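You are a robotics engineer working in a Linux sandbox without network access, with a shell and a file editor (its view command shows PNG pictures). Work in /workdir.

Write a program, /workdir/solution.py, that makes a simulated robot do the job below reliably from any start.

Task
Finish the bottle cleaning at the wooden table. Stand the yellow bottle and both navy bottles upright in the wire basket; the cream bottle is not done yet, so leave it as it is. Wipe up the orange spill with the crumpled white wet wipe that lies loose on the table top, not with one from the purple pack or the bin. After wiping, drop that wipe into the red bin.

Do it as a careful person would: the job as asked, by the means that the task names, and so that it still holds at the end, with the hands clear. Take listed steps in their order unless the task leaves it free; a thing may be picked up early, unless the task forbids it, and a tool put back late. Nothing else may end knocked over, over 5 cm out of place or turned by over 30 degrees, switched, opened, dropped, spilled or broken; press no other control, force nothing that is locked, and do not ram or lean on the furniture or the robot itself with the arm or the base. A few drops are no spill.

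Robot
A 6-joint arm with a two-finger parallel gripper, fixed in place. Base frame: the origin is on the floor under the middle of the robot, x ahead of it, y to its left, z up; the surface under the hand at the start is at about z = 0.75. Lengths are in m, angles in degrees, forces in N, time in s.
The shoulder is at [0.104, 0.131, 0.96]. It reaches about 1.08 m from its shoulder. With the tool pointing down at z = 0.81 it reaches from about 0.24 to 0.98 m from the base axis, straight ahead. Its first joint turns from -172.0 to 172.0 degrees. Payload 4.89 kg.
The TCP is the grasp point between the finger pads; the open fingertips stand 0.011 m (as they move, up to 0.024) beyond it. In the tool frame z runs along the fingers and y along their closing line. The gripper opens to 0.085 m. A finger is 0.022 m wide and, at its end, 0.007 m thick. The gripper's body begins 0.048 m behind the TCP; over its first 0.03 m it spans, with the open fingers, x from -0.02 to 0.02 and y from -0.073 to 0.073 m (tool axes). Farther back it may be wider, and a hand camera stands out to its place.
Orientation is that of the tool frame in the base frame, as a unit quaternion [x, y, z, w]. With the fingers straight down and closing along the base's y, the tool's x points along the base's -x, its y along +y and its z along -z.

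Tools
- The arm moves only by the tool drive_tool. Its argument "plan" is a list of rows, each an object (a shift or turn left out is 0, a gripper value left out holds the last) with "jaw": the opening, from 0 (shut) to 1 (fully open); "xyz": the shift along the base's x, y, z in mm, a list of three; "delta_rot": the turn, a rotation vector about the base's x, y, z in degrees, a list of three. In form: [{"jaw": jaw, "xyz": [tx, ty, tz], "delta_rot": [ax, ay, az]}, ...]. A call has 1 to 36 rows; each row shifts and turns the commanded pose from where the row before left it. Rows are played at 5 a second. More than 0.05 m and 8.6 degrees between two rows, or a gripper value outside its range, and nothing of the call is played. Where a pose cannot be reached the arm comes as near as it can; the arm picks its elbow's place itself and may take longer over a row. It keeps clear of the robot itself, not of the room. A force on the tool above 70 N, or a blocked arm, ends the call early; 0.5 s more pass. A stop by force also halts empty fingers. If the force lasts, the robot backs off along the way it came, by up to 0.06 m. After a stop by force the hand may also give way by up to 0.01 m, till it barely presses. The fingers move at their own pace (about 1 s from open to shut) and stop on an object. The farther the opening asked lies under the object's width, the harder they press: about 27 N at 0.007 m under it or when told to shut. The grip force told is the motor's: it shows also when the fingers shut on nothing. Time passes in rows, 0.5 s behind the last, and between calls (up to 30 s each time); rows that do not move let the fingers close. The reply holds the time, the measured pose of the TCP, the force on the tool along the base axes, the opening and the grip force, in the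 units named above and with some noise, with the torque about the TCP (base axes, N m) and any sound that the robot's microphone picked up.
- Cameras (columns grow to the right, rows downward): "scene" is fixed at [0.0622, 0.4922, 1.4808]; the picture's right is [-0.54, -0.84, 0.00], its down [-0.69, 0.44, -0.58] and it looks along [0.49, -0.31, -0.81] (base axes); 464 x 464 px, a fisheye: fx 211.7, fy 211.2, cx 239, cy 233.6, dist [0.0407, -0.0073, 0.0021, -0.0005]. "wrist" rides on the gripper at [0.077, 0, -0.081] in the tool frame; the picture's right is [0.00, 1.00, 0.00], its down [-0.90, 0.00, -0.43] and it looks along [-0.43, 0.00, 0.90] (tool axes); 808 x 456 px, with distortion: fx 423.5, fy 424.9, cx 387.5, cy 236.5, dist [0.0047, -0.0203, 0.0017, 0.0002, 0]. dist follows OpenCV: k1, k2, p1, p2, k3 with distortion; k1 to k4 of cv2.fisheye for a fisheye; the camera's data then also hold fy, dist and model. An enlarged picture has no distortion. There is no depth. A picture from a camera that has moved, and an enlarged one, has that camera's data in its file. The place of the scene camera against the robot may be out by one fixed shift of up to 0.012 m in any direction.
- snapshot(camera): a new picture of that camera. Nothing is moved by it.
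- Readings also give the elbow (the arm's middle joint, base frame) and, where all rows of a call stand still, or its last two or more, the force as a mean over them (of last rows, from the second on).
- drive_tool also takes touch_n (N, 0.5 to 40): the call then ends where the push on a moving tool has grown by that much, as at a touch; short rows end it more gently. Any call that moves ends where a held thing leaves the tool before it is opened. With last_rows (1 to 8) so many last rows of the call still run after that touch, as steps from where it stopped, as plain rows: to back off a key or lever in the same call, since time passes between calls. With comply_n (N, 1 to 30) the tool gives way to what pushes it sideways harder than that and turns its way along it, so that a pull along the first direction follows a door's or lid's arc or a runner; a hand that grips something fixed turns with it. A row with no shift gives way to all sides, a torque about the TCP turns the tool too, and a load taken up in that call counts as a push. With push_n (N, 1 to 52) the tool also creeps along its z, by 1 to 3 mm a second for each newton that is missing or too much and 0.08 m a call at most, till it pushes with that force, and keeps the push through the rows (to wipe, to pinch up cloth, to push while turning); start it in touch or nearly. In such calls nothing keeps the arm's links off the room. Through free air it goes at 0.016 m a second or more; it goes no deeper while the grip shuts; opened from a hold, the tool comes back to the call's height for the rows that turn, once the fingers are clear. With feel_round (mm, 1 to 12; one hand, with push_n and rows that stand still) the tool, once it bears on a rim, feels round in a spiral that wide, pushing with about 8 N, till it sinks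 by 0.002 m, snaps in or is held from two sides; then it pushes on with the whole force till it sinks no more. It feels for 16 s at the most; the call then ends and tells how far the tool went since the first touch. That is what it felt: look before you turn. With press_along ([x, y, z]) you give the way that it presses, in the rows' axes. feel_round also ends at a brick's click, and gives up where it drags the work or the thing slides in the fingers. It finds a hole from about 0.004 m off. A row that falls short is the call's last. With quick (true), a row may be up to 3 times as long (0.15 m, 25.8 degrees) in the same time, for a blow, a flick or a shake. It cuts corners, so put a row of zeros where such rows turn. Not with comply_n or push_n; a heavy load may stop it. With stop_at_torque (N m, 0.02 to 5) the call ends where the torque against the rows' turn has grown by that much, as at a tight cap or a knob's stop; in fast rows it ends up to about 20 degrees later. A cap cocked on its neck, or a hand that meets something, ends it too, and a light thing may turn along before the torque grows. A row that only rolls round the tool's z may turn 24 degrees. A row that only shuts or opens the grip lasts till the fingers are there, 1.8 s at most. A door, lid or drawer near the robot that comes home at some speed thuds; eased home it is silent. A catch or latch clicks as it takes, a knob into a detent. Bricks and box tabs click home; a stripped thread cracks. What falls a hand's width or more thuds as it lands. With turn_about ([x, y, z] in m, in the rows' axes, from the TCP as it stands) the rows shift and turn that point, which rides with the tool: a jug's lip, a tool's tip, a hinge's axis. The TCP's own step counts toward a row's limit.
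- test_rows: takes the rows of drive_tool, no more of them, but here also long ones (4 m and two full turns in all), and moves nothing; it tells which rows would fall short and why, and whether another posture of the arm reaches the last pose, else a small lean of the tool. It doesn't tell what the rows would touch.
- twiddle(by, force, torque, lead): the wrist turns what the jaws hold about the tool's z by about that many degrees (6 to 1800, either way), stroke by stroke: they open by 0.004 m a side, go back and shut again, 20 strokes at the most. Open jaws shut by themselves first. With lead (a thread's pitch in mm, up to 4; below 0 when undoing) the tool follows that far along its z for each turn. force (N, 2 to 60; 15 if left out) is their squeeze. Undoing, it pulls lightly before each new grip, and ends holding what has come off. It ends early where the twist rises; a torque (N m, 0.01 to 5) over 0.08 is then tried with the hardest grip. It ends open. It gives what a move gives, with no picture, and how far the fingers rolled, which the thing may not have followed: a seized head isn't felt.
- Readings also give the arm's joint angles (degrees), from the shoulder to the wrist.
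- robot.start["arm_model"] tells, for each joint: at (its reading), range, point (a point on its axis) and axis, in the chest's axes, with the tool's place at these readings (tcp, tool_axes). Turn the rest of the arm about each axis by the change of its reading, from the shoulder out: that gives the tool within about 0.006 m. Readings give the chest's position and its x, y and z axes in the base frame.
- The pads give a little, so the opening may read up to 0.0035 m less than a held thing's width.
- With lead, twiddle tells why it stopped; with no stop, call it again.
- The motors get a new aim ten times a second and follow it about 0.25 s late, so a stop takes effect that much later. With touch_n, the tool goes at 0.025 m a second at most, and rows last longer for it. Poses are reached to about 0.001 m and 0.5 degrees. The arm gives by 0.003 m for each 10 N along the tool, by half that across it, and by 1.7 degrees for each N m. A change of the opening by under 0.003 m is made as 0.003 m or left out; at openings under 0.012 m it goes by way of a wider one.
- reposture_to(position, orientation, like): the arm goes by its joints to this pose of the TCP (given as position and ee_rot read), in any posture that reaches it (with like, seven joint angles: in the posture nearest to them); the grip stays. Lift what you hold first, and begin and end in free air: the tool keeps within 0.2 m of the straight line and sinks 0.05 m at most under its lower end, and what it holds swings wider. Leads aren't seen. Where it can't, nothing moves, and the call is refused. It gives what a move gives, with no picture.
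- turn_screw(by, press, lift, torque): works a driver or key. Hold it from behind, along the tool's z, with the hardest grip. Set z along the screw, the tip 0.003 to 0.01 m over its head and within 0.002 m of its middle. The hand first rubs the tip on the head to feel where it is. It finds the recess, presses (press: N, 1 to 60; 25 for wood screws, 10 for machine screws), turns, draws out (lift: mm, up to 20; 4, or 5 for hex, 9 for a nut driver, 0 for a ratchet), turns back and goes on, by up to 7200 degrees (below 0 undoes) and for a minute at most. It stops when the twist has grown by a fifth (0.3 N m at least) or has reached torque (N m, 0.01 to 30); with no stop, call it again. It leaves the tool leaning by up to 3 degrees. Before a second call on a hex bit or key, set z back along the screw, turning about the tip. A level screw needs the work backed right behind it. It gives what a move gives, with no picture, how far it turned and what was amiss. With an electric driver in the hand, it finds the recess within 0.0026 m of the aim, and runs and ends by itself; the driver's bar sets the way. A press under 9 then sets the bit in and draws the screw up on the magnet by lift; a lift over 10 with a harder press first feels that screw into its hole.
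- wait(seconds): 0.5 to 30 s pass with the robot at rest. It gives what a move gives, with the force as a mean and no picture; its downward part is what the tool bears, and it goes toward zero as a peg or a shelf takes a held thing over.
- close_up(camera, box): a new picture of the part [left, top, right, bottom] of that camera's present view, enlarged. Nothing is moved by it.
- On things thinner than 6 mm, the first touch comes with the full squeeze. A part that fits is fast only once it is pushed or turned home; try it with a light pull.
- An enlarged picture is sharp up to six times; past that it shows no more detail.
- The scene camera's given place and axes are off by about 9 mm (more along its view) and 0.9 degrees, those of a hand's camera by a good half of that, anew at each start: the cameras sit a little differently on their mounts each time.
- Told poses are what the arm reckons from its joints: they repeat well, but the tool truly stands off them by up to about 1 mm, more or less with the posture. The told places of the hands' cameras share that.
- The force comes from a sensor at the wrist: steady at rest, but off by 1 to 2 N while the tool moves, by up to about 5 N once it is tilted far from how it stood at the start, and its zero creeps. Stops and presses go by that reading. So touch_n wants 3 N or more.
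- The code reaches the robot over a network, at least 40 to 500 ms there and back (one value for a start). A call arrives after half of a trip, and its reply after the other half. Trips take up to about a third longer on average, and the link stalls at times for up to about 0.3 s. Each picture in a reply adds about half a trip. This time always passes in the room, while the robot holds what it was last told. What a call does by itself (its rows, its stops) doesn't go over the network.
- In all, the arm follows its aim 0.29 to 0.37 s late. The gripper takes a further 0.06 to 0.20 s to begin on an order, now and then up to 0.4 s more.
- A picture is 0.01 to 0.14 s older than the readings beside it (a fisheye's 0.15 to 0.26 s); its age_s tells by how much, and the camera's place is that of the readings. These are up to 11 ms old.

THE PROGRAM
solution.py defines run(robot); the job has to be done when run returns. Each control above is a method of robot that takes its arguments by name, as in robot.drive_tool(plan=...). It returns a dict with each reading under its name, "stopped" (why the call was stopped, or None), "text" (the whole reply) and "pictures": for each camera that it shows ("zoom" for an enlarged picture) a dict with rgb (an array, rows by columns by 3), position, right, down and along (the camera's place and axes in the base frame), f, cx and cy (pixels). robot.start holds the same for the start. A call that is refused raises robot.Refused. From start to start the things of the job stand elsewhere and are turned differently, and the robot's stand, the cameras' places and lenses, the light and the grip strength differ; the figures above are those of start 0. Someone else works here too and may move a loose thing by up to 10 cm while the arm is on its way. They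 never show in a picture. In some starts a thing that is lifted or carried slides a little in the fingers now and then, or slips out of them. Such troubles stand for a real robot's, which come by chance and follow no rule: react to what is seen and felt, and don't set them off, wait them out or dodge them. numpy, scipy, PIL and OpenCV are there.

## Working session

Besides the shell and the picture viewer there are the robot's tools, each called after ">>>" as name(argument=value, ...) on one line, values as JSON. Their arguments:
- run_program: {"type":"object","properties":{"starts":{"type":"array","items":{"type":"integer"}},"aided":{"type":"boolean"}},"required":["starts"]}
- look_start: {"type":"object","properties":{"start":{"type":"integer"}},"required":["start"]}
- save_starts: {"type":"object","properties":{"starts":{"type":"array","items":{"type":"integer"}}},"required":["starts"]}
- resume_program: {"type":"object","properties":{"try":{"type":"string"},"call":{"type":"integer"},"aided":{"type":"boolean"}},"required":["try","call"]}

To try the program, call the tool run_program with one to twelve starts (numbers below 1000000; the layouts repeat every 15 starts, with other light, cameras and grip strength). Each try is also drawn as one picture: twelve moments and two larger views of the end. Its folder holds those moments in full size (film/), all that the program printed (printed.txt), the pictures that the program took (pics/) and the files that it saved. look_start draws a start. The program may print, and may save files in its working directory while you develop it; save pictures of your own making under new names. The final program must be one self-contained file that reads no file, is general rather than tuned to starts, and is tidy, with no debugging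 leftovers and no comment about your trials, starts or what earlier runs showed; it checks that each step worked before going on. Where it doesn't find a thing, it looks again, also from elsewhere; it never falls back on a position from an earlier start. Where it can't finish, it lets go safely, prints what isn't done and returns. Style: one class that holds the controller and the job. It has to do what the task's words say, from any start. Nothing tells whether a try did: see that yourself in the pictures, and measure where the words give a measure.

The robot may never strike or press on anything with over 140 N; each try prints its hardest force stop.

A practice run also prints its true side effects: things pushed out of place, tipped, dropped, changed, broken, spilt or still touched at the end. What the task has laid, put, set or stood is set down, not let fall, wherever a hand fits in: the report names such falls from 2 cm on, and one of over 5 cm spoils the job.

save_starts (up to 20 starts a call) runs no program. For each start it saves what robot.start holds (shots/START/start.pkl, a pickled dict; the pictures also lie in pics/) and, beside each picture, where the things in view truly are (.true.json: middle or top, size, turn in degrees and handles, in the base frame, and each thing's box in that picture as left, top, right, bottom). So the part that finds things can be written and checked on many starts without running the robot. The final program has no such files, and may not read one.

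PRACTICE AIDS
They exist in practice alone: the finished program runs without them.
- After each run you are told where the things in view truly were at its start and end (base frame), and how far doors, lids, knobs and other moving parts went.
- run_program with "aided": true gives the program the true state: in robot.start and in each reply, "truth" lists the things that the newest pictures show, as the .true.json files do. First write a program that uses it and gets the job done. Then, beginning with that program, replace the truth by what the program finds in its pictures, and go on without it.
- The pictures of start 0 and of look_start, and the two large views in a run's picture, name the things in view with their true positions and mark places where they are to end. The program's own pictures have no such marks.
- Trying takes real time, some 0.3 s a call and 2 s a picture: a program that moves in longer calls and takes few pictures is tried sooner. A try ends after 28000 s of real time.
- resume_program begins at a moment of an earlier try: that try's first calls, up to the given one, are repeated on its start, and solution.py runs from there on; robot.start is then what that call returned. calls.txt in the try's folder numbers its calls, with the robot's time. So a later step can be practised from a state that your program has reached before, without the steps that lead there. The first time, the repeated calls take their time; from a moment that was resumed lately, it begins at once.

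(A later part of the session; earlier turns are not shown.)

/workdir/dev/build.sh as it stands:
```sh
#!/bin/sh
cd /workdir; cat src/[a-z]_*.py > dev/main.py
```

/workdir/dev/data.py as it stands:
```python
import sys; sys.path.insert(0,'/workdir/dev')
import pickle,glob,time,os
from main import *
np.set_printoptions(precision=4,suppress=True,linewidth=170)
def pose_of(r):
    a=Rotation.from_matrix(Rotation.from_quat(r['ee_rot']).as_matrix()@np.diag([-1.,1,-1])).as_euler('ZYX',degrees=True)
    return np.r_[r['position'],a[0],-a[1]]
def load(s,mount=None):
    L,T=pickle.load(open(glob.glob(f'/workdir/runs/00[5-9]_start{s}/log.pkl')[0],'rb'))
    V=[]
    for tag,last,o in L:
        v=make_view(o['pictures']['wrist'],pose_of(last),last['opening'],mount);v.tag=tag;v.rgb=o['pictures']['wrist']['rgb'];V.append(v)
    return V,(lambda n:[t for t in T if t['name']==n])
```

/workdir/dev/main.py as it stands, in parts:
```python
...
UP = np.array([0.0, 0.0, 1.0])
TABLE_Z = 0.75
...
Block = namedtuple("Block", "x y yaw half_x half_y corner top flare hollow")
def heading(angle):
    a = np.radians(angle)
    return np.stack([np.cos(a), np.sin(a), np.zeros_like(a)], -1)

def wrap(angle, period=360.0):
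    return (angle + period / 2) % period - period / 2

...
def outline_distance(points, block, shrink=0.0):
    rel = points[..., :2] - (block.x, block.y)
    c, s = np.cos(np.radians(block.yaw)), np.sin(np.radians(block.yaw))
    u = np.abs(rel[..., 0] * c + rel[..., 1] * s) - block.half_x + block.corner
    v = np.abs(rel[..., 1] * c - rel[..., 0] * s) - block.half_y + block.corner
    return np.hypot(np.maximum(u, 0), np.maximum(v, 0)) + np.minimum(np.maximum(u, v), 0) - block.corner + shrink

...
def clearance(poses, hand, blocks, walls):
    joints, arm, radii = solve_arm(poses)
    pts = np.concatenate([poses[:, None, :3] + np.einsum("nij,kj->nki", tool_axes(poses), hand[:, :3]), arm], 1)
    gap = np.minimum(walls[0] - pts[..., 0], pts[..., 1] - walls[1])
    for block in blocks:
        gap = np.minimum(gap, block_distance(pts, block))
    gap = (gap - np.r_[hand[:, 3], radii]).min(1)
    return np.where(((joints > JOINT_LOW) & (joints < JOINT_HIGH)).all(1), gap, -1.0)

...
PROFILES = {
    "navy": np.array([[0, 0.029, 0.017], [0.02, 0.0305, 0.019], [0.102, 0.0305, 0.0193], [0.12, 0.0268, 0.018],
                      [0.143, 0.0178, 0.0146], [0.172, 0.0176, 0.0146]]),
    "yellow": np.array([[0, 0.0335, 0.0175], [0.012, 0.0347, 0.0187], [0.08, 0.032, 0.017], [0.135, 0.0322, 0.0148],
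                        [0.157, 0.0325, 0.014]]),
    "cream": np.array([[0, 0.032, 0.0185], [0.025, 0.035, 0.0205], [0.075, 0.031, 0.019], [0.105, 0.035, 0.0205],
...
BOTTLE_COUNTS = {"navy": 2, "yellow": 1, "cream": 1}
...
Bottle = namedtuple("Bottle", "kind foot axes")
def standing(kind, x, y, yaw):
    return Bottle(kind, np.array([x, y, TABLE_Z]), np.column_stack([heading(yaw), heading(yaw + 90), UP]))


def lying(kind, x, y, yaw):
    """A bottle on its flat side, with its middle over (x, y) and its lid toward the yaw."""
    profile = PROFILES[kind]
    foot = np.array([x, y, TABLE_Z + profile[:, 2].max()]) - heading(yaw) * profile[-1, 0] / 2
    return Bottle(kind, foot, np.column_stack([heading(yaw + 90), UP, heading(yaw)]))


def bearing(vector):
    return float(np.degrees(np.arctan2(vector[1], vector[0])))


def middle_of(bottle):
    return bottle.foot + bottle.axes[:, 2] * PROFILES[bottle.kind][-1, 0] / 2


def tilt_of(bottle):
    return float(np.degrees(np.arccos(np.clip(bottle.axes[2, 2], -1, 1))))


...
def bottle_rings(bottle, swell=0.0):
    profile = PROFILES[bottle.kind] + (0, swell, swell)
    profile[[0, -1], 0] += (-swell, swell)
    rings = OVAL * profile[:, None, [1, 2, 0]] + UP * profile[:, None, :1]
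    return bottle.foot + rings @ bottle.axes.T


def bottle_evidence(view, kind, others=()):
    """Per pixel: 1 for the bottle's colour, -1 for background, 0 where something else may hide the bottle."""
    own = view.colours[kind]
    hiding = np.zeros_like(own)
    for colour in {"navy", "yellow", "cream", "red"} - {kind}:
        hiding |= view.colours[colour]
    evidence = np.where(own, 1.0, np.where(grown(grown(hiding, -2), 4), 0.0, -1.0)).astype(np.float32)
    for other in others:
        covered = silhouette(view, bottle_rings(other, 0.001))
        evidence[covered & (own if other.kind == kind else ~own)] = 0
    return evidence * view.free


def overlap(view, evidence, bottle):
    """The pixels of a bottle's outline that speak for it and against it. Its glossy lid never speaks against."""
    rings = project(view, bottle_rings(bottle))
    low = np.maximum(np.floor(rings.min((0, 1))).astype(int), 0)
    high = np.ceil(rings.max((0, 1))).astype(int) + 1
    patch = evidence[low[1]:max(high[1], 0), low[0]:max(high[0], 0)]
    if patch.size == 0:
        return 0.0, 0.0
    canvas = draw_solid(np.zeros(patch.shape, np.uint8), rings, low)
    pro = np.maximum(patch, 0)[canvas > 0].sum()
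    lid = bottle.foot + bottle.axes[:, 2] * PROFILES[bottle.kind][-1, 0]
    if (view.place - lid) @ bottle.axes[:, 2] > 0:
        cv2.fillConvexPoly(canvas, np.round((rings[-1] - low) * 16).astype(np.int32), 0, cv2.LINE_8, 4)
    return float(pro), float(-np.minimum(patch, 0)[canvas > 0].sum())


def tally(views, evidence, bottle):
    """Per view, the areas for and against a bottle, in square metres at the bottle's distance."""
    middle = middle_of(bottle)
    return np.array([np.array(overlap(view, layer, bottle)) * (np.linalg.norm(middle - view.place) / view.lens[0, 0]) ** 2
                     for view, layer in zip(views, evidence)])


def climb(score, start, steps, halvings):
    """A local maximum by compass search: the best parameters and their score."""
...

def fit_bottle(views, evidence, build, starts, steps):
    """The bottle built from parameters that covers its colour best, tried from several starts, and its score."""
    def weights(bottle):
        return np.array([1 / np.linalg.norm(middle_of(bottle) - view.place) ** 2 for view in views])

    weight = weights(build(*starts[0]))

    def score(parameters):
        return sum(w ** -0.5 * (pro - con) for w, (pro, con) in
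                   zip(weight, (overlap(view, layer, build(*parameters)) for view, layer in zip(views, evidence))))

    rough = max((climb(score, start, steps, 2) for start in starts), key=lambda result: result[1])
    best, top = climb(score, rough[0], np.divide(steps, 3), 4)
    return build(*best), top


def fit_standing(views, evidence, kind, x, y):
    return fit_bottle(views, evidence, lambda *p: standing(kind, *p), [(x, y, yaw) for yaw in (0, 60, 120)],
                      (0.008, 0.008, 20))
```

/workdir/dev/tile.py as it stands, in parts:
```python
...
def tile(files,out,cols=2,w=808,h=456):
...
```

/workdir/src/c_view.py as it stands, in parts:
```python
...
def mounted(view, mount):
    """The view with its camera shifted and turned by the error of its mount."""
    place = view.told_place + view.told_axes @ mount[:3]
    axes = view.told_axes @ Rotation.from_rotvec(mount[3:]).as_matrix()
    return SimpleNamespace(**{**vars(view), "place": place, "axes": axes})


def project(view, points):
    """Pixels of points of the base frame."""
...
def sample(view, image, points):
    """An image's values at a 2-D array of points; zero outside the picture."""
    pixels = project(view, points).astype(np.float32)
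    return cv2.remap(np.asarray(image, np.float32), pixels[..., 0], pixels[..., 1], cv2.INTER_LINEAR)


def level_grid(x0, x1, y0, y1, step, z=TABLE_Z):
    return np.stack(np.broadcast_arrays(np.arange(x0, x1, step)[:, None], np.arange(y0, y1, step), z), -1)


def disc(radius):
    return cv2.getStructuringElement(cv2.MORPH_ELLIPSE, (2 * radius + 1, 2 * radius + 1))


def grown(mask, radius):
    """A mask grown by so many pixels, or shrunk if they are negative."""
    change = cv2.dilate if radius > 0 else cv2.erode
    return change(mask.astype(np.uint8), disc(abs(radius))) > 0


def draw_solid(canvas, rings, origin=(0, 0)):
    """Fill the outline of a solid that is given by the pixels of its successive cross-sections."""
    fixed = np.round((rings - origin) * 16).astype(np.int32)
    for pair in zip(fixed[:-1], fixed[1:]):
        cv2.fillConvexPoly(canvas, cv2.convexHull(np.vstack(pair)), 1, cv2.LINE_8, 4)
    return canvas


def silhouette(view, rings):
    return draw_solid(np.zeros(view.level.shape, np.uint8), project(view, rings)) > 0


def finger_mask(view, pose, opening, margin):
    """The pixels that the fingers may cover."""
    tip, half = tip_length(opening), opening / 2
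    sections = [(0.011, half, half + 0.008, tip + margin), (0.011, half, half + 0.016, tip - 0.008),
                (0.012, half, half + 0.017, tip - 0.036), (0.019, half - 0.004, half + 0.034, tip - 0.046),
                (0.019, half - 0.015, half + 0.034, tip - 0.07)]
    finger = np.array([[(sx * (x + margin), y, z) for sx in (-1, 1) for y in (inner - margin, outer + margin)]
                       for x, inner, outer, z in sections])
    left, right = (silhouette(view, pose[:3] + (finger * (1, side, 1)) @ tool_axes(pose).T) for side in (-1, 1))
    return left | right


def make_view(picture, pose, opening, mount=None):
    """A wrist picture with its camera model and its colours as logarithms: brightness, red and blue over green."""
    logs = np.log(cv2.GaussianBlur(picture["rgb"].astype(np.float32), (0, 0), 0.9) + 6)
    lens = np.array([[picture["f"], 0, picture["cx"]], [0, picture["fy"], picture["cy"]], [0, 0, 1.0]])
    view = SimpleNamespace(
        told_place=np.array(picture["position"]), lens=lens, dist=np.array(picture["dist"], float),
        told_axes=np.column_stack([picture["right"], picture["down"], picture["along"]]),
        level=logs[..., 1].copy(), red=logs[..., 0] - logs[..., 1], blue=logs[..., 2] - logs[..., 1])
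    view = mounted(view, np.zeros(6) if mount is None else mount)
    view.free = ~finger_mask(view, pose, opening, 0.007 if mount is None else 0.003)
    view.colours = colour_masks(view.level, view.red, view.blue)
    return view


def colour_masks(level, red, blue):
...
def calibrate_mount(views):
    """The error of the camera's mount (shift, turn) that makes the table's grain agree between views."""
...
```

View /workdir/dev/a.png

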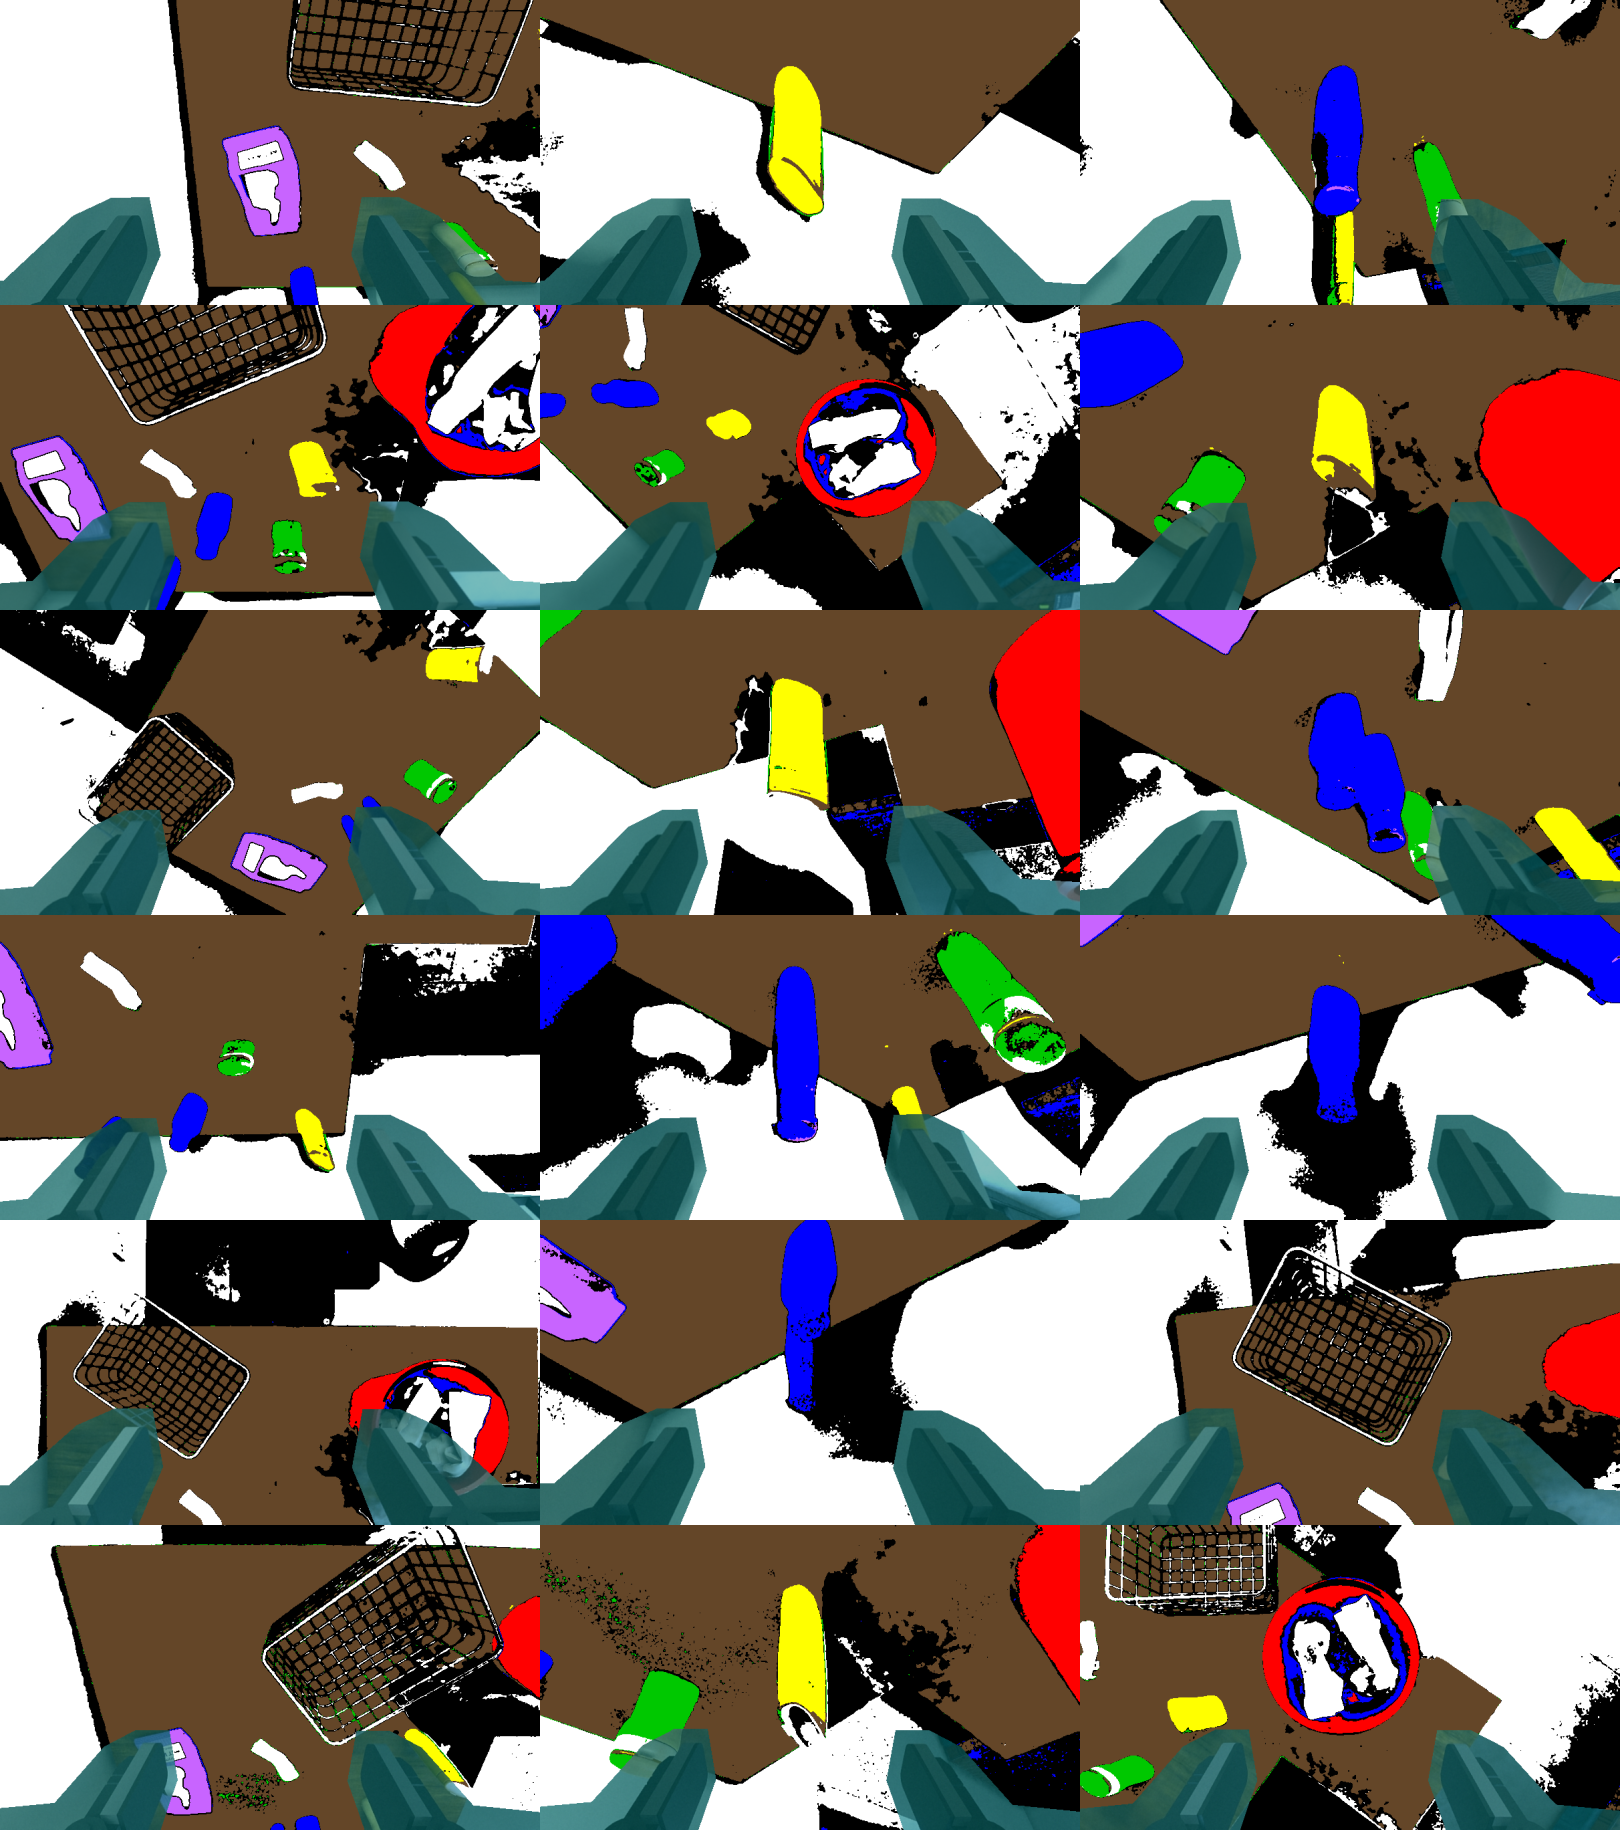

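```bash
cd /workdir
python3 - <<'E'
p='/workdir/src/c_view.py';s=open(p).read()
s=s.replace('''    sections = [(0.011, half, half + 0.008, tip + margin), (0.011, half, half + 0.016, tip - 0.008),
                (0.012, half, half + 0.017, tip - 0.036), (0.019, half - 0.004, half + 0.034, tip - 0.046),
                (0.019, half - 0.015, half + 0.034, tip - 0.07)]''','''    sections = [(0.011, half, half + 0.007, tip + margin), (0.011, half, half + 0.014, tip - 0.008),
                (0.011, half, half + 0.015, tip - 0.038), (0.017, half - 0.002, half + 0.031, tip - 0.048),
                (0.018, half - 0.015, half + 0.032, tip - 0.07)]''').replace("0.007 if mount is None else 0.003","0.007 if mount is None else 0.002")
s=s.replace('''    view.free = ~finger_mask(view, pose, opening, 0.007 if mount is None else 0.002)
    view.colours = colour_masks(view.level, view.red, view.blue)
    return view
''','''    view.free = ~finger_mask(view, pose, opening, 0.007 if mount is None else 0.002)
    view.colours = colour_masks(view.level, view.red, view.blue)
    return view
''')
s=s.replace('''    view = mounted(view, np.zeros(6) if mount is None else mount)
    view.free = ~finger_mask(view, pose, opening, 0.007 if mount is None else 0.002)
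    view.colours = colour_masks(view.level, view.red, view.blue)
    return view
''','''    view.pose, view.opening, view.colours = pose, opening, colour_masks(view.level, view.red, view.blue)
    return with_mount(view, mount)


def with_mount(view, mount):
    """The view seen through a calibrated mount, or else with a wide berth round the fingers."""
    view = mounted(view, np.zeros(6) if mount is None else mount)
    view.free = ~finger_mask(view, view.pose, view.opening, 0.006 if mount is None else 0.002)
    return view
''')
open(p,'w').write(s)
p='/workdir/src/d_bottles.py';s=open(p).read()
s=s[:s.index('def bottle_evidence')]+'''def bottle_evidence(view, kind, others=(), waste_bin=None):
    """Per pixel: 1 for the bottle's colour, -1 for background, 0 where something else may hide the bottle."""
    own = grown(grown(view.colours[kind], 2), -2)
    hiding = np.zeros_like(own)
    for colour in {"navy", "yellow", "cream", "red"} - {kind}:
        hiding |= view.colours[colour]
    evidence = np.where(own, 1.0, np.where(grown(grown(hiding, -2), 4), 0.0, -1.0)).astype(np.float32)
    for other in others:
        covered = silhouette(view, bottle_rings(other, 0.002))
        evidence[covered & (own if other.kind == kind else ~own)] = 0
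    if waste_bin is not None:
        evidence[silhouette(view, block_rings(waste_bin, waste_bin.top - 0.01))] = 0
    return evidence * view.free


'''+s[s.index('def overlap'):s.index('def fit_bottle')]+'''def fit_bottle(views, evidence, build, starts, steps):
    """The bottle built from parameters that covers its colour best, tried from several starts, and its score."""
    weights = [np.linalg.norm(middle_of(build(*starts[0])) - view.place) for view in views]

    def score(parameters):
        bottle = build(*parameters)
        return sum(weight * np.subtract(*overlap(view, layer, bottle))
                   for view, layer, weight in zip(views, evidence, weights))

    rough = max((climb(score, start, steps, 2) for start in starts), key=lambda result: result[1])
    return build(*climb(score, rough[0], np.divide(steps, 3), 4)[0])


def fit_standing(views, evidence, kind, x, y):
    return fit_bottle(views, evidence, lambda *p: standing(kind, *p), [(x, y, yaw) for yaw in (0, 60, 120)],
                      (0.008, 0.008, 20))


def fit_lying(views, evidence, kind, x, y):
    return fit_bottle(views, evidence, lambda *p: lying(kind, *p), [(x, y, yaw) for yaw in range(0, 360, 60)],
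                      (0.016, 0.016, 20))


def displaced(bottle, shift, turn):
    """A bottle shifted, and turned about its middle by a rotation vector."""
    axes = Rotation.from_rotvec(turn, degrees=True).as_matrix() @ bottle.axes
    return Bottle(bottle.kind, middle_of(bottle) + shift - axes[:, 2] * PROFILES[bottle.kind][-1, 0] / 2, axes)


def fit_leaning(views, evidence, bottle):
    """A bottle in any attitude, sought from a rough guess."""
    turns = [bottle.axes[:, axis] * angle for axis in (0, 1) for angle in (-30, 30)] + [np.zeros(3)]
    return fit_bottle(views, evidence, lambda *p: displaced(bottle, np.array(p[:3]), np.array(p[3:])),
                      [(0, 0, 0, *turn) for turn in turns], (0.012, 0.012, 0.012, 14, 14, 14))


def search_bottle(views, evidence, kind, allowed):
    """The best supported bottle of a kind over the allowed points of a grid, standing or fallen; else None."""
    grid, mask = allowed
    height = PROFILES[kind][-1, 0]

    def peak(heights, blur):
        votes = sum(np.maximum(sample(view, layer, grid + UP * z), -0.7)
                    for view, layer in zip(views, evidence) for z in heights)
        return grid.reshape(-1, 3)[np.where(mask, cv2.GaussianBlur(votes, (0, 0), blur), -np.inf).argmax(), :2]

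    def net(bottle):
        return np.subtract(*tally(views, evidence, bottle).sum(0))

    coloured = sum((layer > 0).sum() for layer in evidence)
    if coloured < 200:
        return None
    best = fit_standing(views, evidence, kind, *peak(np.linspace(0.02, height - 0.03, 6), 1.0))
    if support(views, evidence, best) < 0.88 and kind != "cream":
        best = max(best, fit_lying(views, evidence, kind, *peak([0.02], 2.5)), key=net)
        if support(views, evidence, best) < 0.88:
            leaning = fit_leaning(views, evidence, best)
            best = leaning if net(leaning) > 1.15 * net(best) and 9 < tilt_of(leaning) else best
    return best if support(views, evidence, best) > (0.55 if kind == "cream" else 0.7) else None


def support(views, evidence, bottle, least_views=2):
    """The share of a bottle's visible outline that shows its colour; zero if too few views show it."""
    areas = tally(views, evidence, bottle)
    return areas[:, 0].sum() / areas.sum() if (areas[:, 0] > 0.001).sum() >= least_views else 0.0


def refit(views, bottle, others, waste_bin):
    """A bottle fitted anew from where it is thought to be, in the same attitude, and its support."""
    evidence = [bottle_evidence(view, bottle.kind, others, waste_bin) for view in views]
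    x, y, _ = middle_of(bottle)
    if tilt_of(bottle) < 1:
        bottle = fit_standing(views, evidence, bottle.kind, x, y)
    elif bottle.axes[2, 1] > 0.9999:
        bottle = fit_lying(views, evidence, bottle.kind, x, y)
    else:
        bottle = fit_leaning(views, evidence, bottle)
    return bottle, support(views, evidence, bottle)


def find_bottles(views, table, waste_bin, known=()):
    """The known bottles and those of the rest that the views show on the table."""
    grid = table.grid[::2, ::2]
    allowed = grid, table.top[::2, ::2] & (outline_distance(grid, waste_bin) > -0.03)
    found = list(known)
    for kind, count in BOTTLE_COUNTS.items():
        for _ in range(count - sum(bottle.kind == kind for bottle in found)):
            evidence = [bottle_evidence(view, kind, found, waste_bin) for view in views]
            bottle = search_bottle(views, evidence, kind, allowed)
            if bottle is None:
                break
            found.append(bottle)
    for k in range(len(known), len(found)):
        found[k] = refit(views, found[k], found[:k] + found[k + 1:], waste_bin)[0]
    return found


def bottle_blocks(bottle):
    """The room that a bottle takes, as obstacles."""
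    profile = PROFILES[bottle.kind]
    (height, cap_x, cap_y), (_, half_x, half_y) = profile[-1], profile.max(0)
    if tilt_of(bottle) < 1:
        x, y, yaw = *bottle.foot[:2], bearing(bottle.axes[:, 0])
        shoulder = profile[profile[:, 1] > 0.8 * half_x, 0].max() + 0.008
        return [Block(x, y, yaw, half_x, half_y, half_y, TABLE_Z + shoulder, 0, False),
                Block(x, y, yaw, cap_x, cap_y + 0.003, cap_y, TABLE_Z + height + 0.006, 0, False)]
    rings = bottle_rings(bottle).reshape(-1, 3)
    (x, y), size, yaw = cv2.minAreaRect(rings[:, :2].astype(np.float32))
    return [Block(x, y, yaw, size[0] / 2, size[1] / 2, 0.008, rings[:, 2].max(), 0, False)]


'''
open(p,'w').write(s)
E
cat > src/e_things.py <<'E'
# ---------------------------------------------------------------- finding the other things

def basket_at(x, y, yaw):
    return Block(x, y, yaw, 0.149, 0.109, 0.025, TABLE_Z + 0.148, 0.135, True)


def bin_at(x, y):
    return Block(x, y, 0, 0.116, 0.116, 0.116, TABLE_Z + 0.242, 0.11, False)


def block_outline(block, z, count=120):
    """Points round a block at the height z."""
    shrink = block.flare * (block.top - z)
    half = np.array([block.half_x, block.half_y]) - shrink
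    corner = min(block.corner, half.min())
    arcs = np.vstack([heading(np.linspace(start, start + 90, 10))[:, :2] * corner + np.multiply(half - corner, side)
                      for start, side in zip((0, 90, 180, 270), ((1, 1), (-1, 1), (-1, -1), (1, -1)))])
    loop = np.vstack([arcs, arcs[:1]])
    way = np.r_[0, np.cumsum(np.linalg.norm(np.diff(loop, axis=0), axis=1) + 1e-9)]
    u, v = (np.interp(np.arange(count) * way[-1] / count, way, loop[:, k])[:, None] for k in (0, 1))
    return (block.x, block.y, z) + u * heading(block.yaw) + v * heading(block.yaw + 90)


def block_rings(block, bottom=TABLE_Z):
    return np.array([block_outline(block, z, 40) for z in (bottom, block.top)])


def vote(views, masks, grid, hidden=()):
    """Per grid point: the share of the views that show the mask there, and how many views show the point at all."""
    shown = [view.free & ~np.any([silhouette(view, rings) for rings in hidden], axis=0) for view in views]
    seen = sum(sample(view, free, grid) for view, free in zip(views, shown))
    hits = sum(sample(view, mask * free, grid) for view, mask, free in zip(views, masks, shown))
    return hits / np.maximum(seen, 0.5), seen


def patches(mask, least):
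    """The connected parts of a mask that have at least so many cells, largest first."""
    labels, count = ndimage.label(mask)
    sizes = np.bincount(labels.ravel(), minlength=count + 1)[1:]
    return [labels == k + 1 for k in np.argsort(-sizes) if sizes[k] >= least]


def find_table(views):
    """The table top as a map, and the two walls that it stands against as (outward normal, offset)."""
    grid = level_grid(0.1, 1.3, -1.0, 1.0, 0.004)
    wood = np.max([sample(view, grown(view.colours["wood"] & view.free, -1), grid) for view in views], axis=0) > 0.5
    parts = patches(grown(grown(wood, -2), 3), 8000)
    if not parts:
        return None
    top = ndimage.binary_fill_holes(grown(grown(np.pad(parts[0], 30), 24), -24)[30:-30, 30:-30])
    points, edge = grid[parts[0]], grid[parts[0] & ~grown(parts[0], -1)]

    def wall(facing):
        options = [(normal, np.percentile(points @ normal, 99.9)) for normal in heading(facing + np.arange(-20, 20.1, 0.5))]
        normal, offset = max(options, key=lambda option: (np.abs(edge @ option[0] - option[1]) < 0.005).sum())
        return normal, np.median((edge @ normal)[np.abs(edge @ normal - offset) < 0.008])

    return SimpleNamespace(grid=grid, top=top, walls=[wall(0), wall(-90)],
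                           inland=ndimage.distance_transform_edt(top) * 0.004)


def table_margin(table, points):
    """How far points lie inside the edge of the table top."""
    cells = np.round((points[..., :2] - table.grid[0, 0, :2]) / 0.004).astype(int)
    cells = np.clip(cells, 0, np.array(table.top.shape) - 1)
    return table.inland[cells[..., 0], cells[..., 1]]


def find_bin(views, near=None):
    """The red bin: the cone that covers most red and least wood."""
    evidence = [(grown(view.colours["red"], -1) * 1.0 - view.colours["wood"]) * view.free for view in views]
    if sum((layer > 0).sum() for layer in evidence) < 3000:
        return None
    evidence = [layer[::2, ::2].astype(np.float32) for layer in evidence]

    def areas(centre):
        rings = block_rings(bin_at(*centre))
        inside = [layer[draw_solid(np.zeros(layer.shape, np.uint8), project(view, rings) / 2) > 0]
                  for view, layer in zip(views, evidence)]
        return np.array([sum((part > 0).sum() for part in inside), sum((part < 0).sum() for part in inside)])

    if near is None:
        grid = level_grid(0.1, 1.2, -0.9, 0.9, 0.01)
        votes = sum(sample(view, view.colours["red"] & view.free, grid + UP * z) for view in views for z in (0.05, 0.14, 0.23))
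        near = grid.reshape(-1, 3)[cv2.GaussianBlur(votes, (0, 0), 7).argmax(), :2]
    centre, _ = climb(lambda centre: np.subtract(*areas(centre)), near, (0.03, 0.03), 6)
    red, wood = areas(centre)
    return bin_at(*centre) if red > 600 and wood < 0.15 * red else None


def rim_ridges(view, grid):
    """How much each point of a 2 mm grid at the rim's height looks like thick grey wire."""
    blue = sample(view, view.level + view.blue, grid)
    seen = grown(sample(view, view.free, grid) > 0.99, -3)
    ridge = cv2.morphologyEx(cv2.GaussianBlur(blue, (0, 0), 1.0), cv2.MORPH_TOPHAT, disc(4))
    return np.minimum(ridge, 0.9) * seen, seen


def find_basket(views, near=None):
    """The wire basket by the outline of its rim, and how clearly the rim shows (0 to 0.9); else None."""
    step, rim_z = 0.002, basket_at(0, 0, 0).top
    bounds = (0.0, 1.2, -1.0, 0.9) if near is None else (near.x - 0.36, near.x + 0.36, near.y - 0.36, near.y + 0.36)
    grid = level_grid(*bounds, step, rim_z)
    ridges, seen = (sum(layers).astype(np.float32) for layers in zip(*(rim_ridges(view, grid) for view in views)))
    coarse = cv2.GaussianBlur(ridges / np.maximum(seen, 1) ** 0.5, (0, 0), 1.5)[::2, ::2]
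    options = []
    for yaw in range(0, 180, 3):
        stencil = np.zeros((97, 97), np.float32)
        cells = np.round(block_outline(basket_at(0, 0, yaw), rim_z, 250)[:, :2] / (2 * step)).astype(int) + 48
        np.add.at(stencil, tuple(cells.T), 1)
        fit = cv2.matchTemplate(coarse, stencil, cv2.TM_CCORR)
        i, j = np.unravel_index(fit.argmax(), fit.shape)
        options.append((fit[i, j], *grid[2 * (i + 48), 2 * (j + 48), :2], yaw))

    def along_rim(layer, parameters):
        cells = (block_outline(basket_at(*parameters), rim_z, 300) - grid[0, 0])[:, :2] / step
        return ndimage.map_coordinates(layer, cells.T, order=1)

    best, _ = max((climb(lambda p: along_rim(ridges, p).mean(), option[1:], (0.003, 0.003, 1.5), 4)
                   for option in sorted(options)[-4:]), key=lambda result: result[1])
    shown = along_rim(seen, best)
    clearness = along_rim(ridges, best).sum() / max(shown.sum(), 1)
    return (basket_at(*best), clearness) if (shown > 0.5).mean() > 0.45 and clearness > 0.25 else None


def find_pack(views, table):
    """The purple pack of fresh wipes."""
    share, _ = vote(views, [view.colours["purple"] for view in views], table.grid + UP * 0.025)
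    parts = patches(grown(grown((share > 0.4) & table.top, 4), -4), 250)
    if not parts:
        return None
    (x, y), size, yaw = cv2.minAreaRect(table.grid[parts[0]][:, :2].astype(np.float32))
    return Block(x, y, yaw, size[0] / 2 + 0.004, size[1] / 2 + 0.004, 0.01, TABLE_Z + 0.048, 0, False)


def pale_mask(view):
    """Pixels as pale as a wipe, clean or stained."""
    return (view.level > 4.55) & (np.abs(view.blue + 0.14) < 0.27) & (view.red > -0.12) & (view.red < 0.1 - 0.4 * np.minimum(view.blue, 0.1))


def find_wipe(views, table, hidden, basket):
    """The points of the loose wipe on the table top; hidden lists the solids that are not it."""
    grid = level_grid(0.15, 1.2, -0.9, 0.9, 0.003, TABLE_Z + 0.012)
    share, seen = vote(views, [pale_mask(view) for view in views], grid, hidden)
    mask = (share > 0.7) & (seen > min(len(views), 2) - 0.2) & (table_margin(table, grid) > 0.012)
    parts = [part for part in patches(grown(grown(mask, -2), 2), 110) if part.sum() < 2800]
    return grid[parts[0]] if parts else None


def orange_map(views, grid, hidden):
    """How much more orange than the wood round it each grid point looks in most views, and how much lighter."""
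    tints, lights = [], []
    for view in views:
        covered = np.any([silhouette(view, rings) for rings in hidden], axis=0)
        bare = sample(view, view.colours["wood"] & view.free & ~covered, grid) > 0.99
        weight = cv2.GaussianBlur(bare.astype(np.float32), (0, 0), 25) + 1e-6
        for layers, image in ((tints, view.red + 0.42 * view.blue), (lights, view.level + view.red)):
            value = sample(view, image, grid)
            layers.append(np.ma.array(value - cv2.GaussianBlur(value * bare, (0, 0), 25) / weight, mask=~bare))
    return (np.ma.median(np.ma.array(layers), axis=0).filled(0).astype(np.float32) for layers in (tints, lights))


def find_spill(views, table, hidden):
    """The points of the orange spill."""
    grid = level_grid(0.15, 1.2, -0.9, 0.9, 0.003)
    tint, light = orange_map(views, grid, hidden)
    mask = (tint > 0.05) & (light > 0.17) & (table_margin(table, grid) > 0.01)
    parts = patches(grown(grown(grown(mask, -1), 3), -2), 50)
    return grid[max(parts, key=lambda part: (tint * light)[part].sum())] if parts else None


E
python3 - <<'E'
p='/workdir/src/b_geo.py';s=open(p).read()
s=s.replace("gap = np.minimum(walls[0] - pts[..., 0], pts[..., 1] - walls[1])","gap = np.min([offset - pts @ normal for normal, offset in walls], axis=0)")
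open(p,'w').write(s)
E
dev/build.sh; cat > dev/t_find.py <<'E'
from data import *
from tile import tile
ims=[]
for s in range(30,38):
    V,get=load(s);t0=time.time();V=V[:5];m=calibrate_mount(V);V=[with_mount(v,m) for v in V]
    T=[time.time()]
    tab=find_table(V);T.append(time.time());wb=find_bin(V);T.append(time.time());bk,cl=find_basket(V);T.append(time.time());pk=find_pack(V,tab);T.append(time.time())
    bs=find_bottles(V,tab,wb);T.append(time.time())
    hid=[block_rings(wb),block_rings(pk)]+[bottle_rings(b,.005) for b in bs]
    wp=find_wipe(V,tab,hid,bk);T.append(time.time());sp=find_spill(V,tab,hid);T.append(time.time())
    w=np.array(get('wet wipe')[0]['centre'])
    print(s,np.round(np.diff(T),1),'walls',[(round(bearing(n),1),round(o-n@w,3)) for n,o in tab.walls],'bin',np.round((np.array(wb[:2])-get('red bin')[0]['centre'][:2])*1e3),
      'basket',np.round((np.array(bk[:2])-get('basket')[0]['top'][:2])*1e3),round(wrap(bk.yaw-get('basket')[0]['yaw'],180),1),round(cl,2),'pack',np.round(np.array(pk[:2])-w[:2],3),np.round(pk[3:5],3))
    o=''
    for b in bs:
        t=min(get(b.kind+' bottle'),key=lambda t:np.linalg.norm(middle_of(b)-t['centre']))
        o+=' %s %s %.0f t%.0f'%(b.kind,np.round((middle_of(b)-t['centre'])[:2]*1e3),wrap(bearing(b.axes[:,0])-t['yaw'],180),tilt_of(b))
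    print('   ',o,'wipe',len(wp),np.round(wp.mean(0)-w,3),'spill',len(sp),np.round(sp.mean(0)-w,3))
    g=level_grid(0.15,1.2,-.9,.9,.003);ti,li=orange_map(V,g,hid)
    im=np.clip(np.stack([ti*0+60*(table_margin(tab,g)>0),li*400,ti*1500],-1),0,255).astype(np.uint8);ims.append(im)
tile(ims,'dev/a.png',3,600,350)
E
python3 dev/t_find.py
```

```text
30 [0.1 0.1 0.6 0.1 1.  0.1 0.4] walls [(0.0, np.float64(0.369)), (-90.0, np.float64(0.404))] bin [-0.  8.] basket [-2. -0.] -0.1 0.49 pack [ 0.042 -0.245] [0.133 0.075]
     navy [ 1. -1.] 2 t0 navy [ 0. -1.] 4 t0 yellow [-3. -2.] 1 t0 cream [-3. -1.] -13 t0 wipe 560 [-0.005 -0.004  0.003] spill 361 [-0.078  0.146 -0.009]
31 [0.1 0.1 0.5 0.1 1.  0.1 0.4] walls [(-0.5, np.float64(0.367)), (-90.0, np.float64(0.402))] bin [4. 1.] basket [1. 1.] 0.4 0.53 pack [ 0.045 -0.243] [0.134 0.08 ]
     navy [ 3. -0.] 4 t0 navy [ 3. -1.] 0 t0 yellow [ 1. -1.] -1 t0 cream [2. 2.] 10 t0 wipe 563 [-0.004 -0.004  0.003] spill 373 [-0.077  0.148 -0.009]
32 [0.1 0.1 0.5 0.1 1.2 0.1 0.4] walls [(0.0, np.float64(0.367)), (-90.0, np.float64(0.402))] bin [1. 1.] basket [1. 1.] -0.2 0.44 pack [ 0.043 -0.243] [0.134 0.075]
     navy [2. 1.] 0 t0 navy [3. 1.] 1 t0 cream [0. 0.] -9 t0 wipe 563 [-0.004 -0.002  0.003] spill 371 [-0.077  0.148 -0.009]
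33 [0.1 0.1 0.5 0.1 1.  0.1 0.4] walls [(0.0, np.float64(0.366)), (-90.0, np.float64(0.4))] bin [-1.  2.] basket [-3. -0.] -0.6 0.34 pack [ 0.04  -0.242] [0.134 0.08 ]
     navy [-1.  0.] -1 t0 navy [1. 2.] 5 t0 yellow [-1. -1.] 6 t0 cream [-1.  1.] 4 t0 wipe 594 [-0.005 -0.001  0.003] spill 361 [-0.08   0.149 -0.009]
34 [0.1 0.1 0.5 0.1 1.3 0.1 0.4] walls [(0.0, np.float64(0.365)), (-90.0, np.float64(0.402))] bin [ 1. -0.] basket [-3. -0.] -0.8 0.43 pack [ 0.042 -0.244] [0.135 0.082]
     navy [-1. -0.] 4 t0 yellow [-4. -2.] -3 t0 cream [-1.  1.] 7 t0 wipe 574 [-0.005 -0.004  0.003] spill 358 [-0.079  0.147 -0.009]
35 [0.1 0.1 0.5 0.1 1.  0.1 0.4] walls [(0.0, np.float64(0.367)), (-90.0, np.float64(0.402))] bin [1. 1.] basket [0. 2.] 0.8 0.51 pack [ 0.044 -0.24 ] [0.133 0.079]
     navy [1. 1.] 6 t0 navy [ 4. -3.] -6 t0 yellow [-0.  1.] 9 t0 cream [-1.  3.] 5 t0 wipe 564 [-0.004 -0.002  0.003] spill 365 [-0.078  0.149 -0.009]
36 [0.1 0.1 0.5 0.1 1.3 0.1 0.4] walls [(0.0, np.float64(0.368)), (-90.0, np.float64(0.398))] bin [2. 0.] basket [1. 2.] 0.3 0.47 pack [ 0.044 -0.24 ] [0.135 0.082]
     navy [0. 3.] -4 t0 yellow [-3.  2.] 7 t0 cream [1. 4.] 0 t0 wipe 579 [-0.002 -0.     0.003] spill 359 [-0.077  0.149 -0.009]
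37 [0.1 0.1 0.5 0.1 1.  0.1 0.4] walls [(0.0, np.float64(0.363)), (-90.0, np.float64(0.402))] bin [-1. -1.] basket [-3.  1.] 0.3 0.5 pack [ 0.038 -0.242] [0.137 0.08 ]
     navy [-0. -1.] -1 t0 navy [ 0. -2.] -3 t0 yellow [-2. -0.] -1 t0 cream [-1.  1.] -1 t0 wipe 575 [-0.006 -0.002  0.003] spill 363 [-0.081  0.147 -0.009]
```

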